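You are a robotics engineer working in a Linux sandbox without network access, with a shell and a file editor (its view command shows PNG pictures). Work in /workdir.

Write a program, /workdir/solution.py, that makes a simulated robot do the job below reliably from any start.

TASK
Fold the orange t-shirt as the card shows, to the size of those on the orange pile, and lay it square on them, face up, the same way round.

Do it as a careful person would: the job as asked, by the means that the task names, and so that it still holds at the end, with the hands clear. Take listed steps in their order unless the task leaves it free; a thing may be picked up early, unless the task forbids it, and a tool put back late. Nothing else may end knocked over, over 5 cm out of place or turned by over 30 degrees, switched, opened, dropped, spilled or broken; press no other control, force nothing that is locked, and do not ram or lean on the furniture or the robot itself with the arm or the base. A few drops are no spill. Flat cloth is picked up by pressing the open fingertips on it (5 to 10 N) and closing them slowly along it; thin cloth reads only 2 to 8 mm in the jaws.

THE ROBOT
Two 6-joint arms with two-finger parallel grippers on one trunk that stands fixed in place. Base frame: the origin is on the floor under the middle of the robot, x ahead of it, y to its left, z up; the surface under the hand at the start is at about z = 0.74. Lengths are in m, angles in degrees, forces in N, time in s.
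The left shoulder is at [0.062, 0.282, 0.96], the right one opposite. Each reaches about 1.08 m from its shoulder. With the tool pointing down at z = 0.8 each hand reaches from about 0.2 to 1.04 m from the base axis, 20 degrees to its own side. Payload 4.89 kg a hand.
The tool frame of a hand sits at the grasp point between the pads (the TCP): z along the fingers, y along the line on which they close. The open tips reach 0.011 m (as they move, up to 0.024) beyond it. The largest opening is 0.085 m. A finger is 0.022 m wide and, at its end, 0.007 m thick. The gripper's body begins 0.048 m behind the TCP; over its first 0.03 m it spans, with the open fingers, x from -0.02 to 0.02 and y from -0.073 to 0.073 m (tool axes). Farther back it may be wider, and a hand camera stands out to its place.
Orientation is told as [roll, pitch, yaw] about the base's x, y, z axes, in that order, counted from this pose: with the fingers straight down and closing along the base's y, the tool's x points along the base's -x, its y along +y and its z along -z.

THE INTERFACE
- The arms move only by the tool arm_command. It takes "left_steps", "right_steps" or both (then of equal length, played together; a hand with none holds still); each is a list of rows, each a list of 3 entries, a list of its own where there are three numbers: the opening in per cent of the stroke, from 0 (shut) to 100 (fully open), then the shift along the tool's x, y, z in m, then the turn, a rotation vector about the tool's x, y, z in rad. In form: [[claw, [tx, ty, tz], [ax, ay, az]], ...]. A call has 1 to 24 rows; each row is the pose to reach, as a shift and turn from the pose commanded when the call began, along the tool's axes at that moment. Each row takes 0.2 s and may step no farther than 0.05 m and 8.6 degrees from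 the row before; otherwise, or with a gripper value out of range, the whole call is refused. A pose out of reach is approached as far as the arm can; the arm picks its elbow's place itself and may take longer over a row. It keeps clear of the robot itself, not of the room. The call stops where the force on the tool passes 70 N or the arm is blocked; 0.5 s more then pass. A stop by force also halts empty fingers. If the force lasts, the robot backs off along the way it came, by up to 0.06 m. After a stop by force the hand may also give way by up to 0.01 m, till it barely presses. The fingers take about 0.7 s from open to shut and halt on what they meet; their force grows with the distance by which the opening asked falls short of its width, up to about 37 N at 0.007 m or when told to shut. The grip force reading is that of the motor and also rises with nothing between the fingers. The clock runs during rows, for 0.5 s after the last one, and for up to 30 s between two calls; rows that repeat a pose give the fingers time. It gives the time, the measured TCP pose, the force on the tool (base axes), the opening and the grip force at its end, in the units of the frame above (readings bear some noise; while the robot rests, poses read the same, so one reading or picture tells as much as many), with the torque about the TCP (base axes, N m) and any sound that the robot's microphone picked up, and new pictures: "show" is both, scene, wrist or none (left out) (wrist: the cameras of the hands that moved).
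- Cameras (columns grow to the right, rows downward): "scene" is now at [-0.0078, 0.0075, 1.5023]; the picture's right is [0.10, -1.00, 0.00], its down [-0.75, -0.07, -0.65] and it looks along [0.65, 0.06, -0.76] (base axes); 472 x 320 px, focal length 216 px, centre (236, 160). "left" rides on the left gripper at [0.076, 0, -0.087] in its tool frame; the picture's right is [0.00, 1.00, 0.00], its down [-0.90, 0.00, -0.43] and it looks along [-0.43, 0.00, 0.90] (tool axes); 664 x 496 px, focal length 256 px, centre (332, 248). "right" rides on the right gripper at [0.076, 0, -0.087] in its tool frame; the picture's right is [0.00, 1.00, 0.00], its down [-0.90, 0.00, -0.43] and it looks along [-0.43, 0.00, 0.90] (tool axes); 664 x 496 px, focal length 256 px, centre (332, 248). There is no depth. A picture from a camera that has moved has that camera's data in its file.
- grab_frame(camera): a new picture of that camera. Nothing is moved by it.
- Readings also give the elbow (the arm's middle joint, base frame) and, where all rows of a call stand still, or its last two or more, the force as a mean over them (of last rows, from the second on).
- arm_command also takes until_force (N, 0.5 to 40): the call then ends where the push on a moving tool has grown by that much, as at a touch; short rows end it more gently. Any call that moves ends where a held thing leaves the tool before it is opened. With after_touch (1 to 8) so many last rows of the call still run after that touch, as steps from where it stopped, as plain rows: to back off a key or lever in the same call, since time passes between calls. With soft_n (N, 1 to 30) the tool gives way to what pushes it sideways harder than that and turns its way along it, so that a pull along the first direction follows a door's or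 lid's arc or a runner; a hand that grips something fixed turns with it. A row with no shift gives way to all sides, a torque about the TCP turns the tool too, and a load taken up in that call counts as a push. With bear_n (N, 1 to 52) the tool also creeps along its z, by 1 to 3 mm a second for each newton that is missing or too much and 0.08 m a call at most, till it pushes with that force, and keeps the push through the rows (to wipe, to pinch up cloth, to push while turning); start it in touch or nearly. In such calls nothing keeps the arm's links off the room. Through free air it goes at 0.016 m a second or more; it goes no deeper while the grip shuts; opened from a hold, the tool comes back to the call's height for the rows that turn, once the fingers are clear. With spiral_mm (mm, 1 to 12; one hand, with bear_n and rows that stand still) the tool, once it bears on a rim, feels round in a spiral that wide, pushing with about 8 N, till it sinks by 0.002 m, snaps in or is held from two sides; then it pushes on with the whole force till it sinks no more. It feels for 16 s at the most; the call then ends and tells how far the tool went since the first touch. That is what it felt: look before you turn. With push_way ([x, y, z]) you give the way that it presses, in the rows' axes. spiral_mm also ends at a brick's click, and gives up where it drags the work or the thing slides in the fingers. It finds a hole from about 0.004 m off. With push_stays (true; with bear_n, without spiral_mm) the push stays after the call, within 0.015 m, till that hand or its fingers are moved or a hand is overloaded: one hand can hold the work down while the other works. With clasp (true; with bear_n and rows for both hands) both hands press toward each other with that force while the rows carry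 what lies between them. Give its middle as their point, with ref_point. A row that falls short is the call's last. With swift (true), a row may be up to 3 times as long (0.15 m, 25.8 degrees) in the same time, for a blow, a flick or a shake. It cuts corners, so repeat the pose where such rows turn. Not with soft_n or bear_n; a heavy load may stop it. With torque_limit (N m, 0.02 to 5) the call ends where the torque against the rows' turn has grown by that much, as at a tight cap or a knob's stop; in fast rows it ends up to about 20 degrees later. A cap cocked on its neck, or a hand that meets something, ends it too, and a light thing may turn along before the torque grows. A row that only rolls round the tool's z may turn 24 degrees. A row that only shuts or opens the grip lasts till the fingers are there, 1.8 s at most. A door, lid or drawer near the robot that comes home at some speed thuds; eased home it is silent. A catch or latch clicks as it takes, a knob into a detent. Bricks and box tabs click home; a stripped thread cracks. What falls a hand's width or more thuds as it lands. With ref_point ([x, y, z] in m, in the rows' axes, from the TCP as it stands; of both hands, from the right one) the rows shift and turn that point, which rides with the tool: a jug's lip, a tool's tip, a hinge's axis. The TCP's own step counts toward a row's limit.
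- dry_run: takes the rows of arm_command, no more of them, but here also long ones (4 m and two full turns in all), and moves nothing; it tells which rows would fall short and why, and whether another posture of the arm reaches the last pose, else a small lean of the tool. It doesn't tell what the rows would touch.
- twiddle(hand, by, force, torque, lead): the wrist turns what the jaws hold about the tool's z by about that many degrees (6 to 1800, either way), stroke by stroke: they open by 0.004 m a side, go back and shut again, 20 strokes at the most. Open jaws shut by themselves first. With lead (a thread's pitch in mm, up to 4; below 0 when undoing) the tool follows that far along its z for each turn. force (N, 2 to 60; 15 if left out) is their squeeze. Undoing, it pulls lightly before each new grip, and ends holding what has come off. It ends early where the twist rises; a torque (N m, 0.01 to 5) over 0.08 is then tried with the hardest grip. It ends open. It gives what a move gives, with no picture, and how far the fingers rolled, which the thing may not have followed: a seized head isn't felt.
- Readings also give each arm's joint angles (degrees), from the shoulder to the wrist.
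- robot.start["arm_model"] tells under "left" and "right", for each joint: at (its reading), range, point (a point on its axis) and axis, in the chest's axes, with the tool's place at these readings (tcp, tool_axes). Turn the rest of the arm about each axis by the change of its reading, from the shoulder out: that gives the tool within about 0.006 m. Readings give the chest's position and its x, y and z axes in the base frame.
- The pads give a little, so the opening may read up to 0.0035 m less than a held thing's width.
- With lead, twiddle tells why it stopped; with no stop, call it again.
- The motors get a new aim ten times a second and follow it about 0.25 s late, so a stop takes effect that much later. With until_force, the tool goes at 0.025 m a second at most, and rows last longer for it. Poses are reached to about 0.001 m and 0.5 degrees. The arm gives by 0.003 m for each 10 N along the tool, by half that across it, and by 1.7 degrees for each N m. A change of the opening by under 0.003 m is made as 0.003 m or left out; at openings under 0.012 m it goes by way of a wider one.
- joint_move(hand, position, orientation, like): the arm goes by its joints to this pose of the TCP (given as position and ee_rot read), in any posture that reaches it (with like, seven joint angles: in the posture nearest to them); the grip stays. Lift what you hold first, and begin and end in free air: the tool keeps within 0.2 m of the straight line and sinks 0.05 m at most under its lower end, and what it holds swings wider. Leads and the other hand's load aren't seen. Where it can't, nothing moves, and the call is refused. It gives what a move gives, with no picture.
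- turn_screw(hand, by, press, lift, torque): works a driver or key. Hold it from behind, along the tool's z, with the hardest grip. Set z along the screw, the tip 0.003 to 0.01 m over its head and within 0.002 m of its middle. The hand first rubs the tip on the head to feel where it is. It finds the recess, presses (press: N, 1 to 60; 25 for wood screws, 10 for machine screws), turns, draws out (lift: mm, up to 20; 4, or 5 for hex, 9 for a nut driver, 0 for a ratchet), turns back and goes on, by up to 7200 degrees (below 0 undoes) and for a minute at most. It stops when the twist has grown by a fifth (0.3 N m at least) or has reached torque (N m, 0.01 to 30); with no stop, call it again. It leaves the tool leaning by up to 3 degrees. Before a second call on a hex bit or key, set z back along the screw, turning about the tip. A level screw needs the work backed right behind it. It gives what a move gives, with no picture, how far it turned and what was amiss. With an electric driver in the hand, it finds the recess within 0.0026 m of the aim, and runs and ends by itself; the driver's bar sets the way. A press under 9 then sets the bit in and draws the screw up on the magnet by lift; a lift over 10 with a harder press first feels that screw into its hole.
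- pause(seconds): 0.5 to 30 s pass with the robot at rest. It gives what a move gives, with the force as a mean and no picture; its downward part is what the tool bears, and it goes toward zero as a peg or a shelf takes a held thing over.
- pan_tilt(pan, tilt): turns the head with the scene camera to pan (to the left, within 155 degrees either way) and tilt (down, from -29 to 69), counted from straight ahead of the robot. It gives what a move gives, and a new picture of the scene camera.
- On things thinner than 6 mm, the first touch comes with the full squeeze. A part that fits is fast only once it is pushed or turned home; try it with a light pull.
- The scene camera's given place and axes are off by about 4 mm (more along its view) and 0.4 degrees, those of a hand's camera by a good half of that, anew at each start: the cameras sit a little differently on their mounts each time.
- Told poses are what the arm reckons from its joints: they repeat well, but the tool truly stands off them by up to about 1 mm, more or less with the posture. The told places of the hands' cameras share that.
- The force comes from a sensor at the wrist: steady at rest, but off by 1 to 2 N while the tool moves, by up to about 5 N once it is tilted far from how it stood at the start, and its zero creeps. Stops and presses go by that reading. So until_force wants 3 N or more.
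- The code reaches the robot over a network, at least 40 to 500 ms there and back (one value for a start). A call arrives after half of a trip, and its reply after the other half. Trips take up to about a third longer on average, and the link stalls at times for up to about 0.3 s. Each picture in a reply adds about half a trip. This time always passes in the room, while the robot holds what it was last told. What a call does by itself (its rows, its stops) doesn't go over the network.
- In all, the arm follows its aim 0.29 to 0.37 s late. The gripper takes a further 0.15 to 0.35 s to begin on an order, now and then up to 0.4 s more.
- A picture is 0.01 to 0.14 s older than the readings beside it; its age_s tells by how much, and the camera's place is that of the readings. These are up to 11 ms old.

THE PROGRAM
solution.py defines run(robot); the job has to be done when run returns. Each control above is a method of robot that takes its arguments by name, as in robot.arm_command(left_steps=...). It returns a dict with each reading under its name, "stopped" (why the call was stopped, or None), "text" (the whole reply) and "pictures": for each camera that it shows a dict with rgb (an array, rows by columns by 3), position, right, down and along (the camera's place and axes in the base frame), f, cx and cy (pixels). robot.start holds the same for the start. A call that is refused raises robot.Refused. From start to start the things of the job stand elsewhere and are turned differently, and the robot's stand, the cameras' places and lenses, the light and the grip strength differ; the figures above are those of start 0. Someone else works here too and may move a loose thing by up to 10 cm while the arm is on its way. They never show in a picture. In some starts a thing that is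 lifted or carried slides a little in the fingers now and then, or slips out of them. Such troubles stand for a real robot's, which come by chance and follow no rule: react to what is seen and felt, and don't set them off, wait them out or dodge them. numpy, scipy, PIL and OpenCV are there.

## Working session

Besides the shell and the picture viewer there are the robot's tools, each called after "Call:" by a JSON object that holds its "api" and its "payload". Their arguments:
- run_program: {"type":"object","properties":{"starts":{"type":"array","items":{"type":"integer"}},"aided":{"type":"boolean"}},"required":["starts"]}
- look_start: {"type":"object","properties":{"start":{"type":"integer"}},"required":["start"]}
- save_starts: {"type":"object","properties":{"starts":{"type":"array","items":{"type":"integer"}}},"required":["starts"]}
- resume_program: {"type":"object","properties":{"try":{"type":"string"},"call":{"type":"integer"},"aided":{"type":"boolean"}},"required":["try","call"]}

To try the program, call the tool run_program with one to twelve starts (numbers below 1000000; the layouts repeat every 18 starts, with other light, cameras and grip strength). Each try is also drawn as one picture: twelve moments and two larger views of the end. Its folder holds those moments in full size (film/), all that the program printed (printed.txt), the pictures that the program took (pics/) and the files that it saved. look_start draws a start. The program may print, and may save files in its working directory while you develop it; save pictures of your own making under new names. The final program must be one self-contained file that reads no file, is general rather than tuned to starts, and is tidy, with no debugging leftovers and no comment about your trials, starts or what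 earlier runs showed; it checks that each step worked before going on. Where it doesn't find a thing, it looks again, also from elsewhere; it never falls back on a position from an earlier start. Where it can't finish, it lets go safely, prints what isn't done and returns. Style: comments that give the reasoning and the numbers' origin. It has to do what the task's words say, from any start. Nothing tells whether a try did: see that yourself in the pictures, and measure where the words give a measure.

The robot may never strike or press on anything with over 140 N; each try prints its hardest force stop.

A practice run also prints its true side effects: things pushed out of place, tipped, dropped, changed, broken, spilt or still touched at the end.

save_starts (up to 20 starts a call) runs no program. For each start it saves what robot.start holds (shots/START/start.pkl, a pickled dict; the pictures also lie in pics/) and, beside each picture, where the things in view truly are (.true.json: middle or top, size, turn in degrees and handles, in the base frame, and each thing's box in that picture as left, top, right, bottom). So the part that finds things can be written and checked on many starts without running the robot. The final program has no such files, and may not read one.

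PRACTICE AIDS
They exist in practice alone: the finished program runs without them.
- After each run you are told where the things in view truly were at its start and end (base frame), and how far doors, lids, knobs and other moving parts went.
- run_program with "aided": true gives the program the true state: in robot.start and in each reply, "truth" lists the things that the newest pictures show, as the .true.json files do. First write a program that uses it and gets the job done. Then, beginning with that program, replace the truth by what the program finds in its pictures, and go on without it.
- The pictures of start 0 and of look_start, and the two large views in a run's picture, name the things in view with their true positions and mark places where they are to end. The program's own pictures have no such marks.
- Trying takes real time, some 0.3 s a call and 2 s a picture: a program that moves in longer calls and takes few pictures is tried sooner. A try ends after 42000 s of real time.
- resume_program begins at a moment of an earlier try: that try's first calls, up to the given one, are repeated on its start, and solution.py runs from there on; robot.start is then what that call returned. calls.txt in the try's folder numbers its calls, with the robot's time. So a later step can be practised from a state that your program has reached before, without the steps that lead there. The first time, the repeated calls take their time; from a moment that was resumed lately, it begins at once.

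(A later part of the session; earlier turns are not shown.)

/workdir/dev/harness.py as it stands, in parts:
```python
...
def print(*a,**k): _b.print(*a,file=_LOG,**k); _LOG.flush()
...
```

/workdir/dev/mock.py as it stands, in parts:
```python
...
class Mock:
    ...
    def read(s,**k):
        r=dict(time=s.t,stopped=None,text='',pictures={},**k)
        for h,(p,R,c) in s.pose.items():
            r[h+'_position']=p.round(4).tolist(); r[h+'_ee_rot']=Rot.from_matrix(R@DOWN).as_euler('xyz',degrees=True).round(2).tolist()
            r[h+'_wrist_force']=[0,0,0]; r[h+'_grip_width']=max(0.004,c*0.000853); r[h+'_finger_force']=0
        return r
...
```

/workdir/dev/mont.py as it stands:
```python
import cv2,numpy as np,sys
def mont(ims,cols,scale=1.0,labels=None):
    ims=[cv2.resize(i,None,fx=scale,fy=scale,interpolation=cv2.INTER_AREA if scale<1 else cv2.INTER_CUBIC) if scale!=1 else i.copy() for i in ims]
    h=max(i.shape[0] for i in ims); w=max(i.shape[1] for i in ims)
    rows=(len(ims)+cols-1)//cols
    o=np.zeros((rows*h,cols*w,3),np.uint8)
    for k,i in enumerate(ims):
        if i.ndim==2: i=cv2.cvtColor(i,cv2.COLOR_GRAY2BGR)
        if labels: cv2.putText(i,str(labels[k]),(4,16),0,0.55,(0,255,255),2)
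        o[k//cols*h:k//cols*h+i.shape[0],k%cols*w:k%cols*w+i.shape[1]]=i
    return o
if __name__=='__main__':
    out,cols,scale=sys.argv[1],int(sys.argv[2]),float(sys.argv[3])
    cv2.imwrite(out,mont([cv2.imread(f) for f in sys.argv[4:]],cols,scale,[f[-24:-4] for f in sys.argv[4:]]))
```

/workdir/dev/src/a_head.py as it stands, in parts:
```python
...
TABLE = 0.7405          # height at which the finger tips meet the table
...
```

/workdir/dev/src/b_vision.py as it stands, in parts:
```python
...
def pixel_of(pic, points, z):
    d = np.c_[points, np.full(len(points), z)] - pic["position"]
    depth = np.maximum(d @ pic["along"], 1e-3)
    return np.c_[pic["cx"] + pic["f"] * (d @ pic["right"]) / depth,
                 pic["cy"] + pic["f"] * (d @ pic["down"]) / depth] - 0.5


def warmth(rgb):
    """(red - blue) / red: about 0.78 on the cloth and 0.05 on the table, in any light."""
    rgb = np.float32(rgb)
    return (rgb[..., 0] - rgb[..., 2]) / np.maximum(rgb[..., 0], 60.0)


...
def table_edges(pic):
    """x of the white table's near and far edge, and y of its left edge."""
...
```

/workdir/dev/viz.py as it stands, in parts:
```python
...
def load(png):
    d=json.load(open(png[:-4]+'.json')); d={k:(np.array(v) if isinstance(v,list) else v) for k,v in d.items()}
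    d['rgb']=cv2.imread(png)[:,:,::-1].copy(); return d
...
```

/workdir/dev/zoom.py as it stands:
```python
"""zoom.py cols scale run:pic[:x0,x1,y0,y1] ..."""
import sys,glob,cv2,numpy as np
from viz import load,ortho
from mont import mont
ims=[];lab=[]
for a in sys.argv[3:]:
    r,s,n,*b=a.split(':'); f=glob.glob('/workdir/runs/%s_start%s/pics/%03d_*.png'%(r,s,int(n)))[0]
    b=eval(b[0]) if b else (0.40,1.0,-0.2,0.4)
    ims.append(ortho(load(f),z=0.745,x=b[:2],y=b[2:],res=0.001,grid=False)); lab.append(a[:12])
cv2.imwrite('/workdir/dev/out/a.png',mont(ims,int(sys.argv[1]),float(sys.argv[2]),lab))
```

View /workdir/dev/out/b.png

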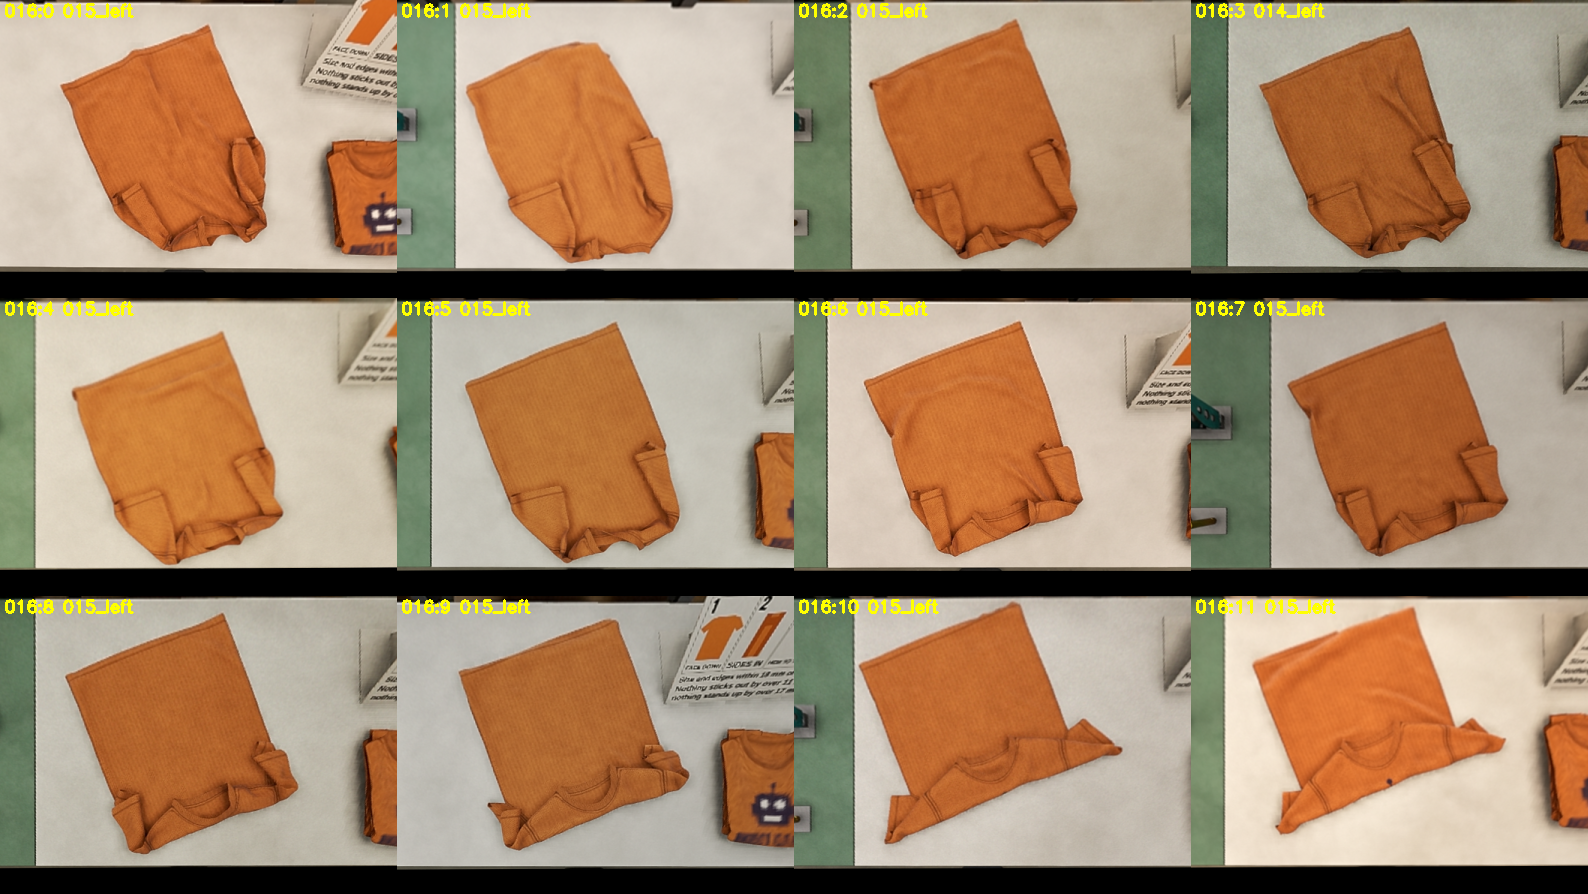

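View /workdir/dev/out/a.png

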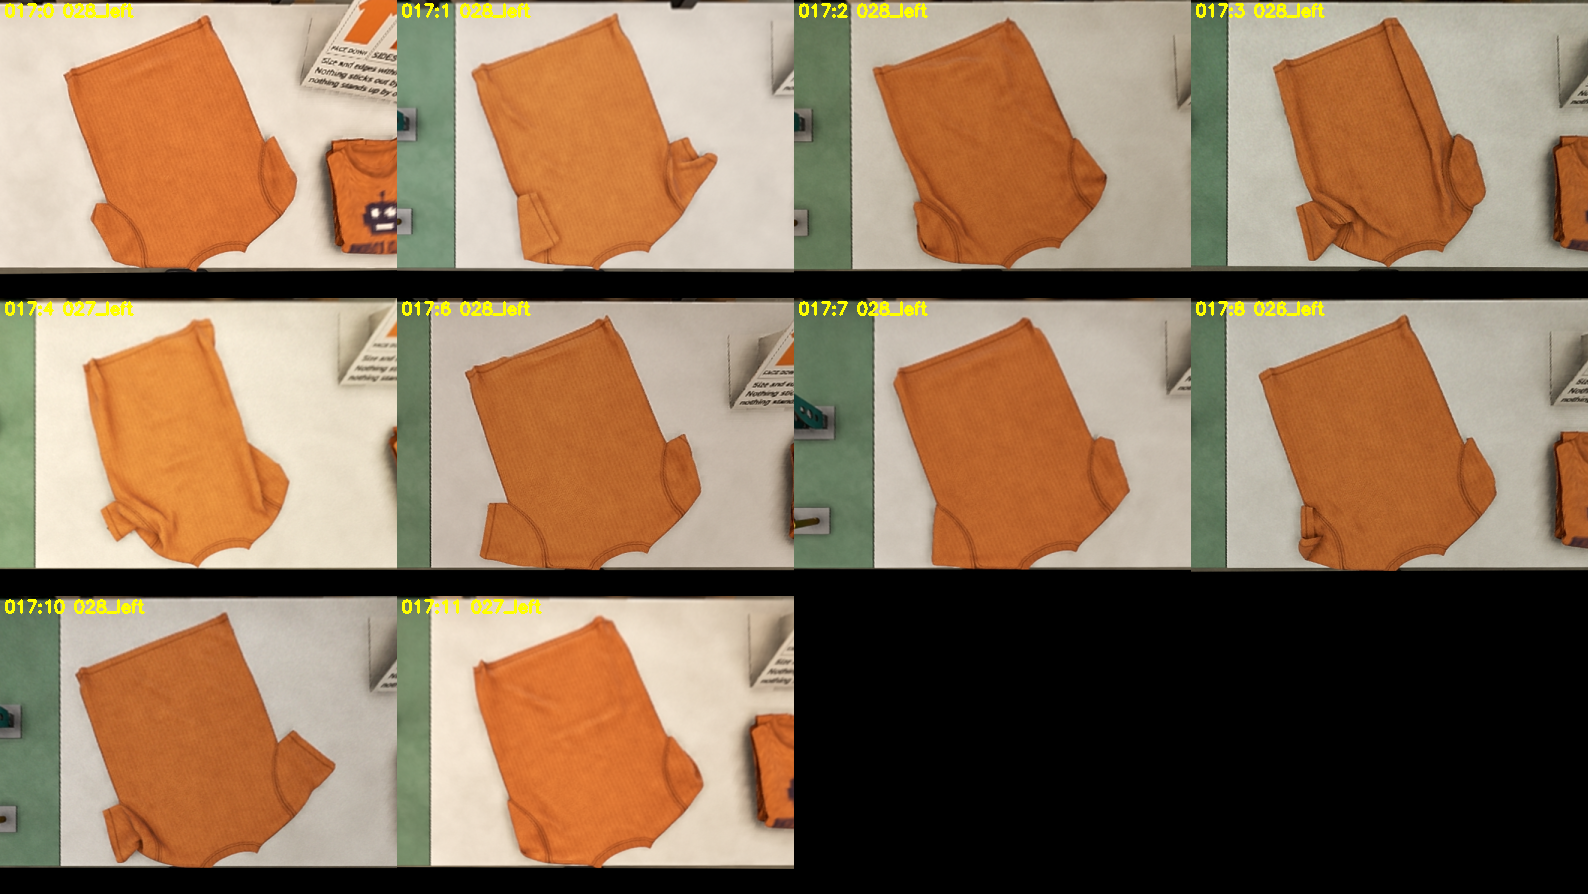

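```bash
cd /workdir/dev; python zoom.py 3 1.5 018:0:67:0.42,0.74,-0.14,0.18 018:6:67:0.42,0.74,-0.14,0.18 018:0:38:0.68,1.0,-0.05,0.27 018:0:48:0.68,1.0,0.0,0.32 018:0:48:0.42,0.74,-0.08,0.24 018:6:48:0.42,0.74,-0.08,0.24; cat caps.py ik2.py
```

```text
import numpy as np
from base import rot,about,tip
def caps(hand,p,R):
    s=1 if hand=='left' else -1
    B=np.array([0.06,0.42*s,0.96]); z=R[:,2]; p=np.array(p,float)
    w=p-0.2423*z; d=w-B
    r=np.hypot(d[0],d[1]); a=np.arctan2(d[1],d[0])+s*np.arcsin(0.134/r)
    f=np.array([np.cos(a),np.sin(a),0]); l=np.array([-np.sin(a),np.cos(a),0]); inn=-s*l
    ax5=np.cross(z,l); n=np.linalg.norm(ax5); ax5/=n
    w4=w-0.1*ax5; e=w4-B
    u,v=e@f,e[2]; D=np.hypot(u,v); Z=np.array([0,0,1.])
    c=(0.425**2+D*D-0.392**2)/(2*0.425*D); t=np.arctan2(v,u)+np.arccos(np.clip(c,-1,1))
    el=B+0.425*(np.cos(t)*f+np.sin(t)*Z); w3=B+u*f+v*Z
    C={'upper':(B+0.138*inn,el+0.138*inn,0.052),'elbow':(el+0.027*inn,el+0.147*inn,0.058),'fore':(el+0.007*inn,w3+0.007*inn,0.04),
       'w1':(w3-0.013*inn,w4,0.042),'w2':(w4-0.01*ax5,w+0.01*ax5,0.042),'w3':(w-0.02*z,p-0.085*z,0.042),
       'jaw':(p-0.05*z-0.035*R[:,1],p-0.05*z+0.035*R[:,1],0.025),'fing':(p-0.05*z,p+0.012*z,0.018),'cam':(p-0.10*z,p-0.10*z+0.075*R[:,0],0.025)}
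    return C,D,np.degrees(np.arcsin(min(1,n)))
T=np.linspace(0,1,14)[:,None]
def gap(CA,CB):
    best=(9,None)
    for ka,(a0,a1,ra) in CA.items():
        P=a0+(a1-a0)*T
        for kb,(b0,b1,rb) in CB.items():
            d=b1-b0; t=np.clip((P-b0)@d/(d@d),0,1)
            g=np.linalg.norm(P-b0-t[:,None]*d,axis=1).min()-ra-rb
            if g<best[0]: best=(g,ka+'-'+kb)
    return best
def low(C):
    return min([(min(a[2],b[2])-r-0.74,k) for k,(a,b,r) in C.items() if k!='fing']+[(9,'-')])
if __name__=='__main__':
    L=caps('left',[0.8963,0.0837,0.8099],rot(-27.1,-33.1,15.5)); R=caps('right',[0.5876,0.0826,0.8846],rot(-23.4,-28.7,11.4))
    print(gap(L[0],R[0]),L[1:],R[1:])
    L=caps('left',[0.8964, 0.0849, 0.8409],rot(-27.1,-33.1,15.5)); R=caps('right',[0.5878, 0.0826, 0.8922],rot(-23.4,-28.7,11.4))
    print(gap(L[0],R[0]),L[1:],R[1:])
    for phi in (0,10,20,28):
      u=np.array([np.cos(np.radians(phi)),np.sin(np.radians(phi))]); v=np.array([-u[1],u[0]])
      for edge in (0.295,0.495):
        a=np.array([0.47,min(edge-0.03-0.475*u[1]-0.177*v[1],edge-0.02-0.14*u[1]-0.27*v[1])])
        if edge>0.4: a[1]=-0.19+0.05-(0.14*u[1]-0.27*v[1])
        for s in (-1,1):
          out=[]
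          for pn,pf,rn,rf in ((0,0,0,0),(-15,-20,0,0),(-15,-20,30,30),(-25,-25,0,0)):
            g=[];Ds=[]
            for t in np.linspace(0,1,9):
                Cs={}
                for h,x,y0,p,roll in (('right',0.15,0.24,pn,rn),('left',0.445,0.155,pf,rf)):
                    r=y0-0.105; y=0.105+r*np.cos(np.pi*t); z=0.8*r*np.sin(np.pi*t)
                    R=about((0,0,1),phi)@about((1,0,0),s*roll*t)@rot(0,p,0)
                    Cs[h]=caps(h,tip(a+x*u+s*y*v,R,z),R)
                g.append(gap(Cs['left'][0],Cs['right'][0])); Ds.append(max(Cs['left'][1],Cs['right'][1]))
            out.append('%.3f %-11s D%.2f'%(*min(g),max(Ds)))
          print(phi,'a_y %.2f'%a[1],'%2d'%s,' | '.join(out))
import numpy as np,pickle
from base import rot,about,tip
from caps import caps,gap,low
from scipy.spatial.transform import Rotation as Rot
M=pickle.load(open('/workdir/shots/0/start.pkl','rb'))['arm_model']
IDX=[0,1,3,4,5,6]
def fk(hand,q):
    m=M[hand]; R=np.eye(3); t=np.zeros(3)
    for k,i in enumerate(IDX):
        Ri=about(m['axis'][i],q[k]-m['at'][i]); p=np.array(m['point'][i])
        t=t+R@(p-Ri@p); R=R@Ri
    return R@np.array(m['tcp'])+t+(0,0,0.96), R@np.array(m['tool_axes']).T
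def joints(hand,p,R):
    s=1 if hand=='left' else -1
    B=np.array([0.06,0.42*s,0.96]); z=R[:,2]; p=np.array(p,float)
    w=p-0.2423*z; d=w-B
    r=np.hypot(d[0],d[1]); a=np.arctan2(d[1],d[0])+s*np.arcsin(min(1,0.134/r))
    f=np.array([np.cos(a),np.sin(a),0]); l=np.array([-np.sin(a),np.cos(a),0])
    ax5=np.cross(z,l); n=np.linalg.norm(ax5); ax5/=n
    e=w-0.1*ax5-B; u,v=e@f,e[2]; D=np.hypot(u,v)
    t=np.arctan2(v,u)+np.arccos(np.clip((0.425**2+D*D-0.392**2)/(2*0.425*D),-1,1))
    q2=90-np.degrees(t); q3=180-np.degrees(np.arccos(np.clip((0.425**2+0.392**2-D*D)/(2*0.425*0.392),-1,1)))
    q4=q2+q3+np.degrees(np.arctan2(ax5[2],ax5@f))
    q5=90+s*np.degrees(np.arcsin(z@l))
    y0=np.cross(ax5,z)
    q6=s*np.degrees(np.arctan2(-R[:,0]@y0,-R[:,0]@ax5))
    return np.array([-s*np.degrees(a),q2,q3,q4,q5,q6]),D
def check(L=None,R=None):
    out=''
    C={}
    for h,g in (('left',L),('right',R)):
        if g is None: continue
        q,D=joints(h,*g[:2]); C[h]=caps(h,*g[:2])[0]
        out+='%s %s D%.2f low %.3f %-5s| '%(h[0],np.round(q).astype(int),D,*low({k:v for k,v in C[h].items() if max(v[0][0],v[1][0])+v[2]>0.435}))
    if len(C)==2: out+='gap %.3f %s'%gap(C['left'],C['right'])
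    return out
if __name__=='__main__':
    for h,p,R in (('left',[0.5333,0.2716,0.8128],rot(-35.4,-65.3,38.2)),('right',[0.53,-0.0129,0.808],rot(34.7,-64.9,-37.3)),('left',[0.75,0.18,0.77],rot(0,0,55)),('right',[0.75,0.18,0.77],rot(10,-20,55))):
        q,D=joints(h,p,R); P,RR=fk(h,q); print(h,q.round(),P-p,np.degrees(Rot.from_matrix(RR.T@R).as_rotvec()).round(1))
```

View /workdir/dev/out/a.png

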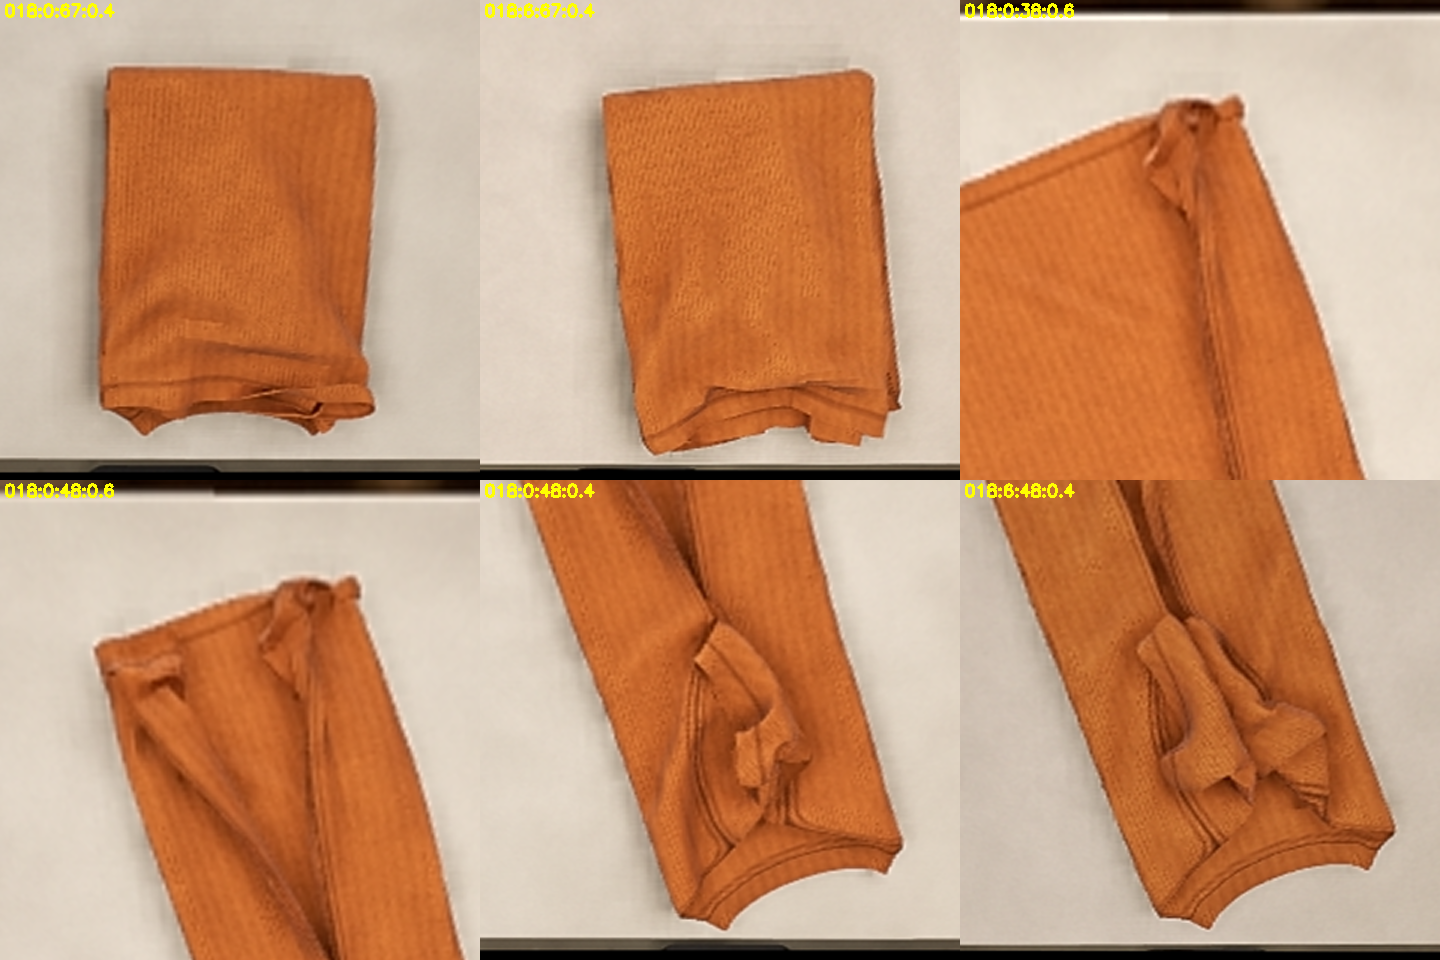

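```bash
cd /workdir/dev; cat viz.py mont.py base.py | head -80; python - <<'E'
import json,glob
for i in range(18):
    T={}
    for c in ('scene','left','right'):
        for t in json.load(open('/workdir/shots/%d/pics/000_%s.true.json'%(i,c)))['things']:
            T[t['name']+('top' if t['name'].startswith('folded') and t['centre'][2]>0.76 else '')]=t
    if i==0: print(T['folding card']); print([(k,v['centre'],v.get('size')) for k,v in T.items()])
    c=T['folding card']; p=T['folded orange t-shirttop']
    print(i,c['centre'],c.get('yaw'),p['centre'],p['yaw'])
E
```

```text
import numpy as np, cv2, pickle, json, glob, sys
def load(png):
    d=json.load(open(png[:-4]+'.json')); d={k:(np.array(v) if isinstance(v,list) else v) for k,v in d.items()}
    d['rgb']=cv2.imread(png)[:,:,::-1].copy(); return d
def project(pic,P):
    d=np.asarray(P,float)-pic['position']; z=d@pic['along']
    return pic['cx']+pic['f']*(d@pic['right'])/z-0.5, pic['cy']+pic['f']*(d@pic['down'])/z-0.5
def ortho(pic,z=0.742,x=(0.38,1.08),y=(-0.65,0.55),res=0.001,grid=True):
    X,Y=np.meshgrid(np.arange(x[1],x[0],-res),np.arange(y[1],y[0],-res),indexing='ij')
    u,v=project(pic,np.dstack([X,Y,np.full_like(X,z)]))
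    o=cv2.remap(pic['rgb'],u.astype('f4'),v.astype('f4'),cv2.INTER_CUBIC)[:,:,::-1].copy()
    if grid:
        g=o.copy()
        for gx in np.arange(np.ceil(x[0]*20)/20,x[1],0.05):
            r=int(round((x[1]-gx)/res)); cv2.line(g,(0,r),(o.shape[1],r),(255,255,0),1); cv2.putText(o,'%.2f'%gx,(0,r-2),0,0.4,(255,0,0),1)
        for gy in np.arange(np.ceil(y[0]*20)/20,y[1],0.05):
            c=int(round((y[1]-gy)/res)); cv2.line(g,(c,0),(c,o.shape[0]),(255,255,0),1); cv2.putText(o,'%.2f'%gy,(c+2,o.shape[0]-4),0,0.4,(255,0,0),1)
        o=cv2.addWeighted(o,0.75,g,0.25,0)
    return o
if __name__=='__main__':
    cv2.imwrite('/workdir/dev/out/a.png',ortho(load(sys.argv[1]),float(sys.argv[2]) if len(sys.argv)>2 else 0.742))
import cv2,numpy as np,sys
def mont(ims,cols,scale=1.0,labels=None):
    ims=[cv2.resize(i,None,fx=scale,fy=scale,interpolation=cv2.INTER_AREA if scale<1 else cv2.INTER_CUBIC) if scale!=1 else i.copy() for i in ims]
    h=max(i.shape[0] for i in ims); w=max(i.shape[1] for i in ims)
    rows=(len(ims)+cols-1)//cols
    o=np.zeros((rows*h,cols*w,3),np.uint8)
    for k,i in enumerate(ims):
        if i.ndim==2: i=cv2.cvtColor(i,cv2.COLOR_GRAY2BGR)
        if labels: cv2.putText(i,str(labels[k]),(4,16),0,0.55,(0,255,255),2)
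        o[k//cols*h:k//cols*h+i.shape[0],k%cols*w:k%cols*w+i.shape[1]]=i
    return o
if __name__=='__main__':
    out,cols,scale=sys.argv[1],int(sys.argv[2]),float(sys.argv[3])
    cv2.imwrite(out,mont([cv2.imread(f) for f in sys.argv[4:]],cols,scale,[f[-24:-4] for f in sys.argv[4:]]))
import numpy as np, cv2, pickle, time
from scipy.spatial.transform import Rotation as Rot
DOWN = np.diag([-1.0, 1.0, -1.0])
HANDS=('left','right')
def rot(roll=0, pitch=0, yaw=0):
    return Rot.from_euler('xyz', [roll, pitch, yaw], degrees=True).as_matrix() @ DOWN
def about(axis, deg):
    a=np.array(axis,float); return Rot.from_rotvec(a/np.linalg.norm(a)*np.radians(deg)).as_matrix()
class Arms:
    def __init__(s, robot):
        s.robot = robot; s.last = robot.start; s.t0=time.time()
        s.claw = {h: float(np.clip(robot.start[h+'_grip_width']/0.0853*100,0,100)) for h in HANDS}
        for h in s.claw:
            if s.claw[h]<16: s.claw[h]=0
        s.aim={}; s.n=0
        if robot.start['time']>0: s.last=robot.pause(seconds=0.5)
        for h in HANDS: s.sync(h)
    def pose(s, h):
        return np.array(s.last[h+'_position']), rot(*s.last[h+'_ee_rot'])
    def sync(s,h):
        p,R=s.pose(h); F=np.array(s.last[h+'_wrist_force'])
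        if np.linalg.norm(F)>3: p=p-0.00015*(F+R[:,2]*(F@R[:,2]))
        s.aim[h]=(p,R)
    def rows(s,h,path):
        p0,R0=s.aim[h]
        return [[float(c), (R0.T@(p-p0)).tolist(), Rot.from_matrix(R0.T@R).as_rotvec().tolist()] for p,R,c in path]
    def play(s, paths, tag='', **kw):
        n = len(next(iter(paths.values())))
        for a in range(0, n, 24):
            s.last = s.robot.arm_command(**{h+'_steps':s.rows(h,p[a:a+24]) for h,p in paths.items()}, **kw)
            short=False
            for h,path in paths.items():
                p,R,c=path[a:a+24][-1]; s.claw[h]=c; s.aim[h]=(p,R)
                if s.last['stopped'] or 'bear_n' in kw or np.linalg.norm(s.pose(h)[0]-p)>0.015: s.sync(h)
            r=s.last
            print('%-8s t%.1f real %.0f'%(tag,r['time'],time.time()-s.t0), *['| %s %s %s F%s w%.4f g%.0f'%(h[0],r[h+'_position'],r[h+'_ee_rot'],r[h+'_wrist_force'],r[h+'_grip_width'],r[h+'_finger_force']) for h in paths])
            extra=r['text'].split('head pan, tilt')[-1].split('\n',1)[1:]
            extra=[l for l in r['text'].split('\n') if 'short' in l or 'stopped' in l or 'sound' in l or 'heard' in l]
            if extra: print('      >>',extra)
            if s.last['stopped']: break
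        return s.last
    def plan(s, goals, step=0.045, turn=8.0, hold=0):
        goals = {h: (g if isinstance(g, list) else [g]) for h,g in goals.items()}
        cur = {h: (*s.aim[h], s.claw[h]) for h in goals}
        paths = {h: [] for h in goals}
{'name': 'folding card', 'centre': [0.87, -0.339, 0.842], 'size': [0.32, 0.158, 0.205], 'yaw': -100.0, 'tilt': 0, 'foot_top_z': [0.74, 0.945], 'box': [103, 325, 337, 496]}
[('orange t-shirt', [0.636, 0.08, 0.751], None), ('folded orange t-shirttop', [0.584, -0.321, 0.771], [0.215, 0.244, 0.021]), ('folded orange t-shirt', [0.597, -0.325, 0.75], [0.215, 0.244, 0.021]), ('folding card', [0.87, -0.339, 0.842], [0.32, 0.158, 0.205]), ('lantern stem', [0.53, 0.616, 0.808], [0.015, 0.015, 0.124]), ('teal lantern rib', [0.732, 0.598, 0.81], [0.042, 0.004, 0.127])]
0 [0.87, -0.339, 0.842] -100.0 [0.584, -0.321, 0.771] -86.0
1 [0.879, -0.483, 0.842] -89.0 [0.623, -0.496, 0.771] -97.0
2 [0.851, -0.498, 0.842] -87.0 [0.6, -0.489, 0.771] -88.0
3 [0.852, -0.467, 0.842] -88.0 [0.584, -0.383, 0.771] -92.0
4 [0.895, -0.405, 0.842] -91.0 [0.623, -0.459, 0.771] -78.0
5 [0.856, -0.459, 0.842] -86.0 [0.589, -0.372, 0.771] -91.0
6 [0.848, -0.395, 0.842] -89.0 [0.587, -0.451, 0.771] -93.0Traceback (most recent call last):
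  File "<stdin>", line 8, in <module>
KeyError: 'folding card'
```

```bash
cd /workdir/dev; cat > t4.py <<'E'
import numpy as np,cv2,glob
from viz import load
from mont import mont
exec(open('src/a_head.py').read()); exec(open('src/b_vision.py').read())
def card_edge(pic,near,far,left):
    xs,ys=np.arange(near+0.1,far-0.015,0.002),np.arange(-0.5,left-0.05,0.002)
    grid=np.stack(np.meshgrid(xs,ys,indexing='ij'),-1)
    where=np.float32(pixel_of(pic,grid.reshape(-1,2),TABLE)).reshape(grid.shape)
    rgb=np.float32(cv2.remap(pic['rgb'],where,None,cv2.INTER_LINEAR,borderMode=cv2.BORDER_REPLICATE))
    gray=rgb.mean(-1)
    paper=cv2.morphologyEx(gray,cv2.MORPH_CLOSE,np.ones((9,9)))
    cloth=cv2.dilate(np.uint8(warmth(rgb)>0.42),np.ones((21,21)))
    ink=np.uint8((gray<0.75*paper)&(cloth==0))
    dense=cv2.blur(np.float32(ink),(9,9))>0.15
    pts=grid[dense&(ink>0)]
    im=np.uint8(rgb[...,::-1]).copy(); im[dense&(ink>0)]=(255,0,0)
    return (pts[:,1].max() if len(pts) else None),im[::-1,::-1]
ims=[];lab=[]
for i in range(12):
    for r in ('018',):
        f=sorted(glob.glob('/workdir/runs/%s_start%d/pics/002_left.png'%(r,i)))[0]; pic=load(f)
        e,im=card_edge(pic,*table_edges(pic)); print(i,e); ims.append(im); lab.append('%d %s'%(i,e and round(e,3)))
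cv2.imwrite('out/a.png',mont(ims,4,1,lab))
E
python t4.py
```

```text
0 -0.1679999999999997
1 -0.32599999999999985
2 -0.34399999999999986
3 -0.30799999999999983
4 -0.24799999999999978
5 -0.30799999999999983
6 -0.23399999999999976
7 -0.31999999999999984
8 -0.2919999999999998
9 -0.11199999999999966
10 -0.31599999999999984
11 -0.2779999999999998
```

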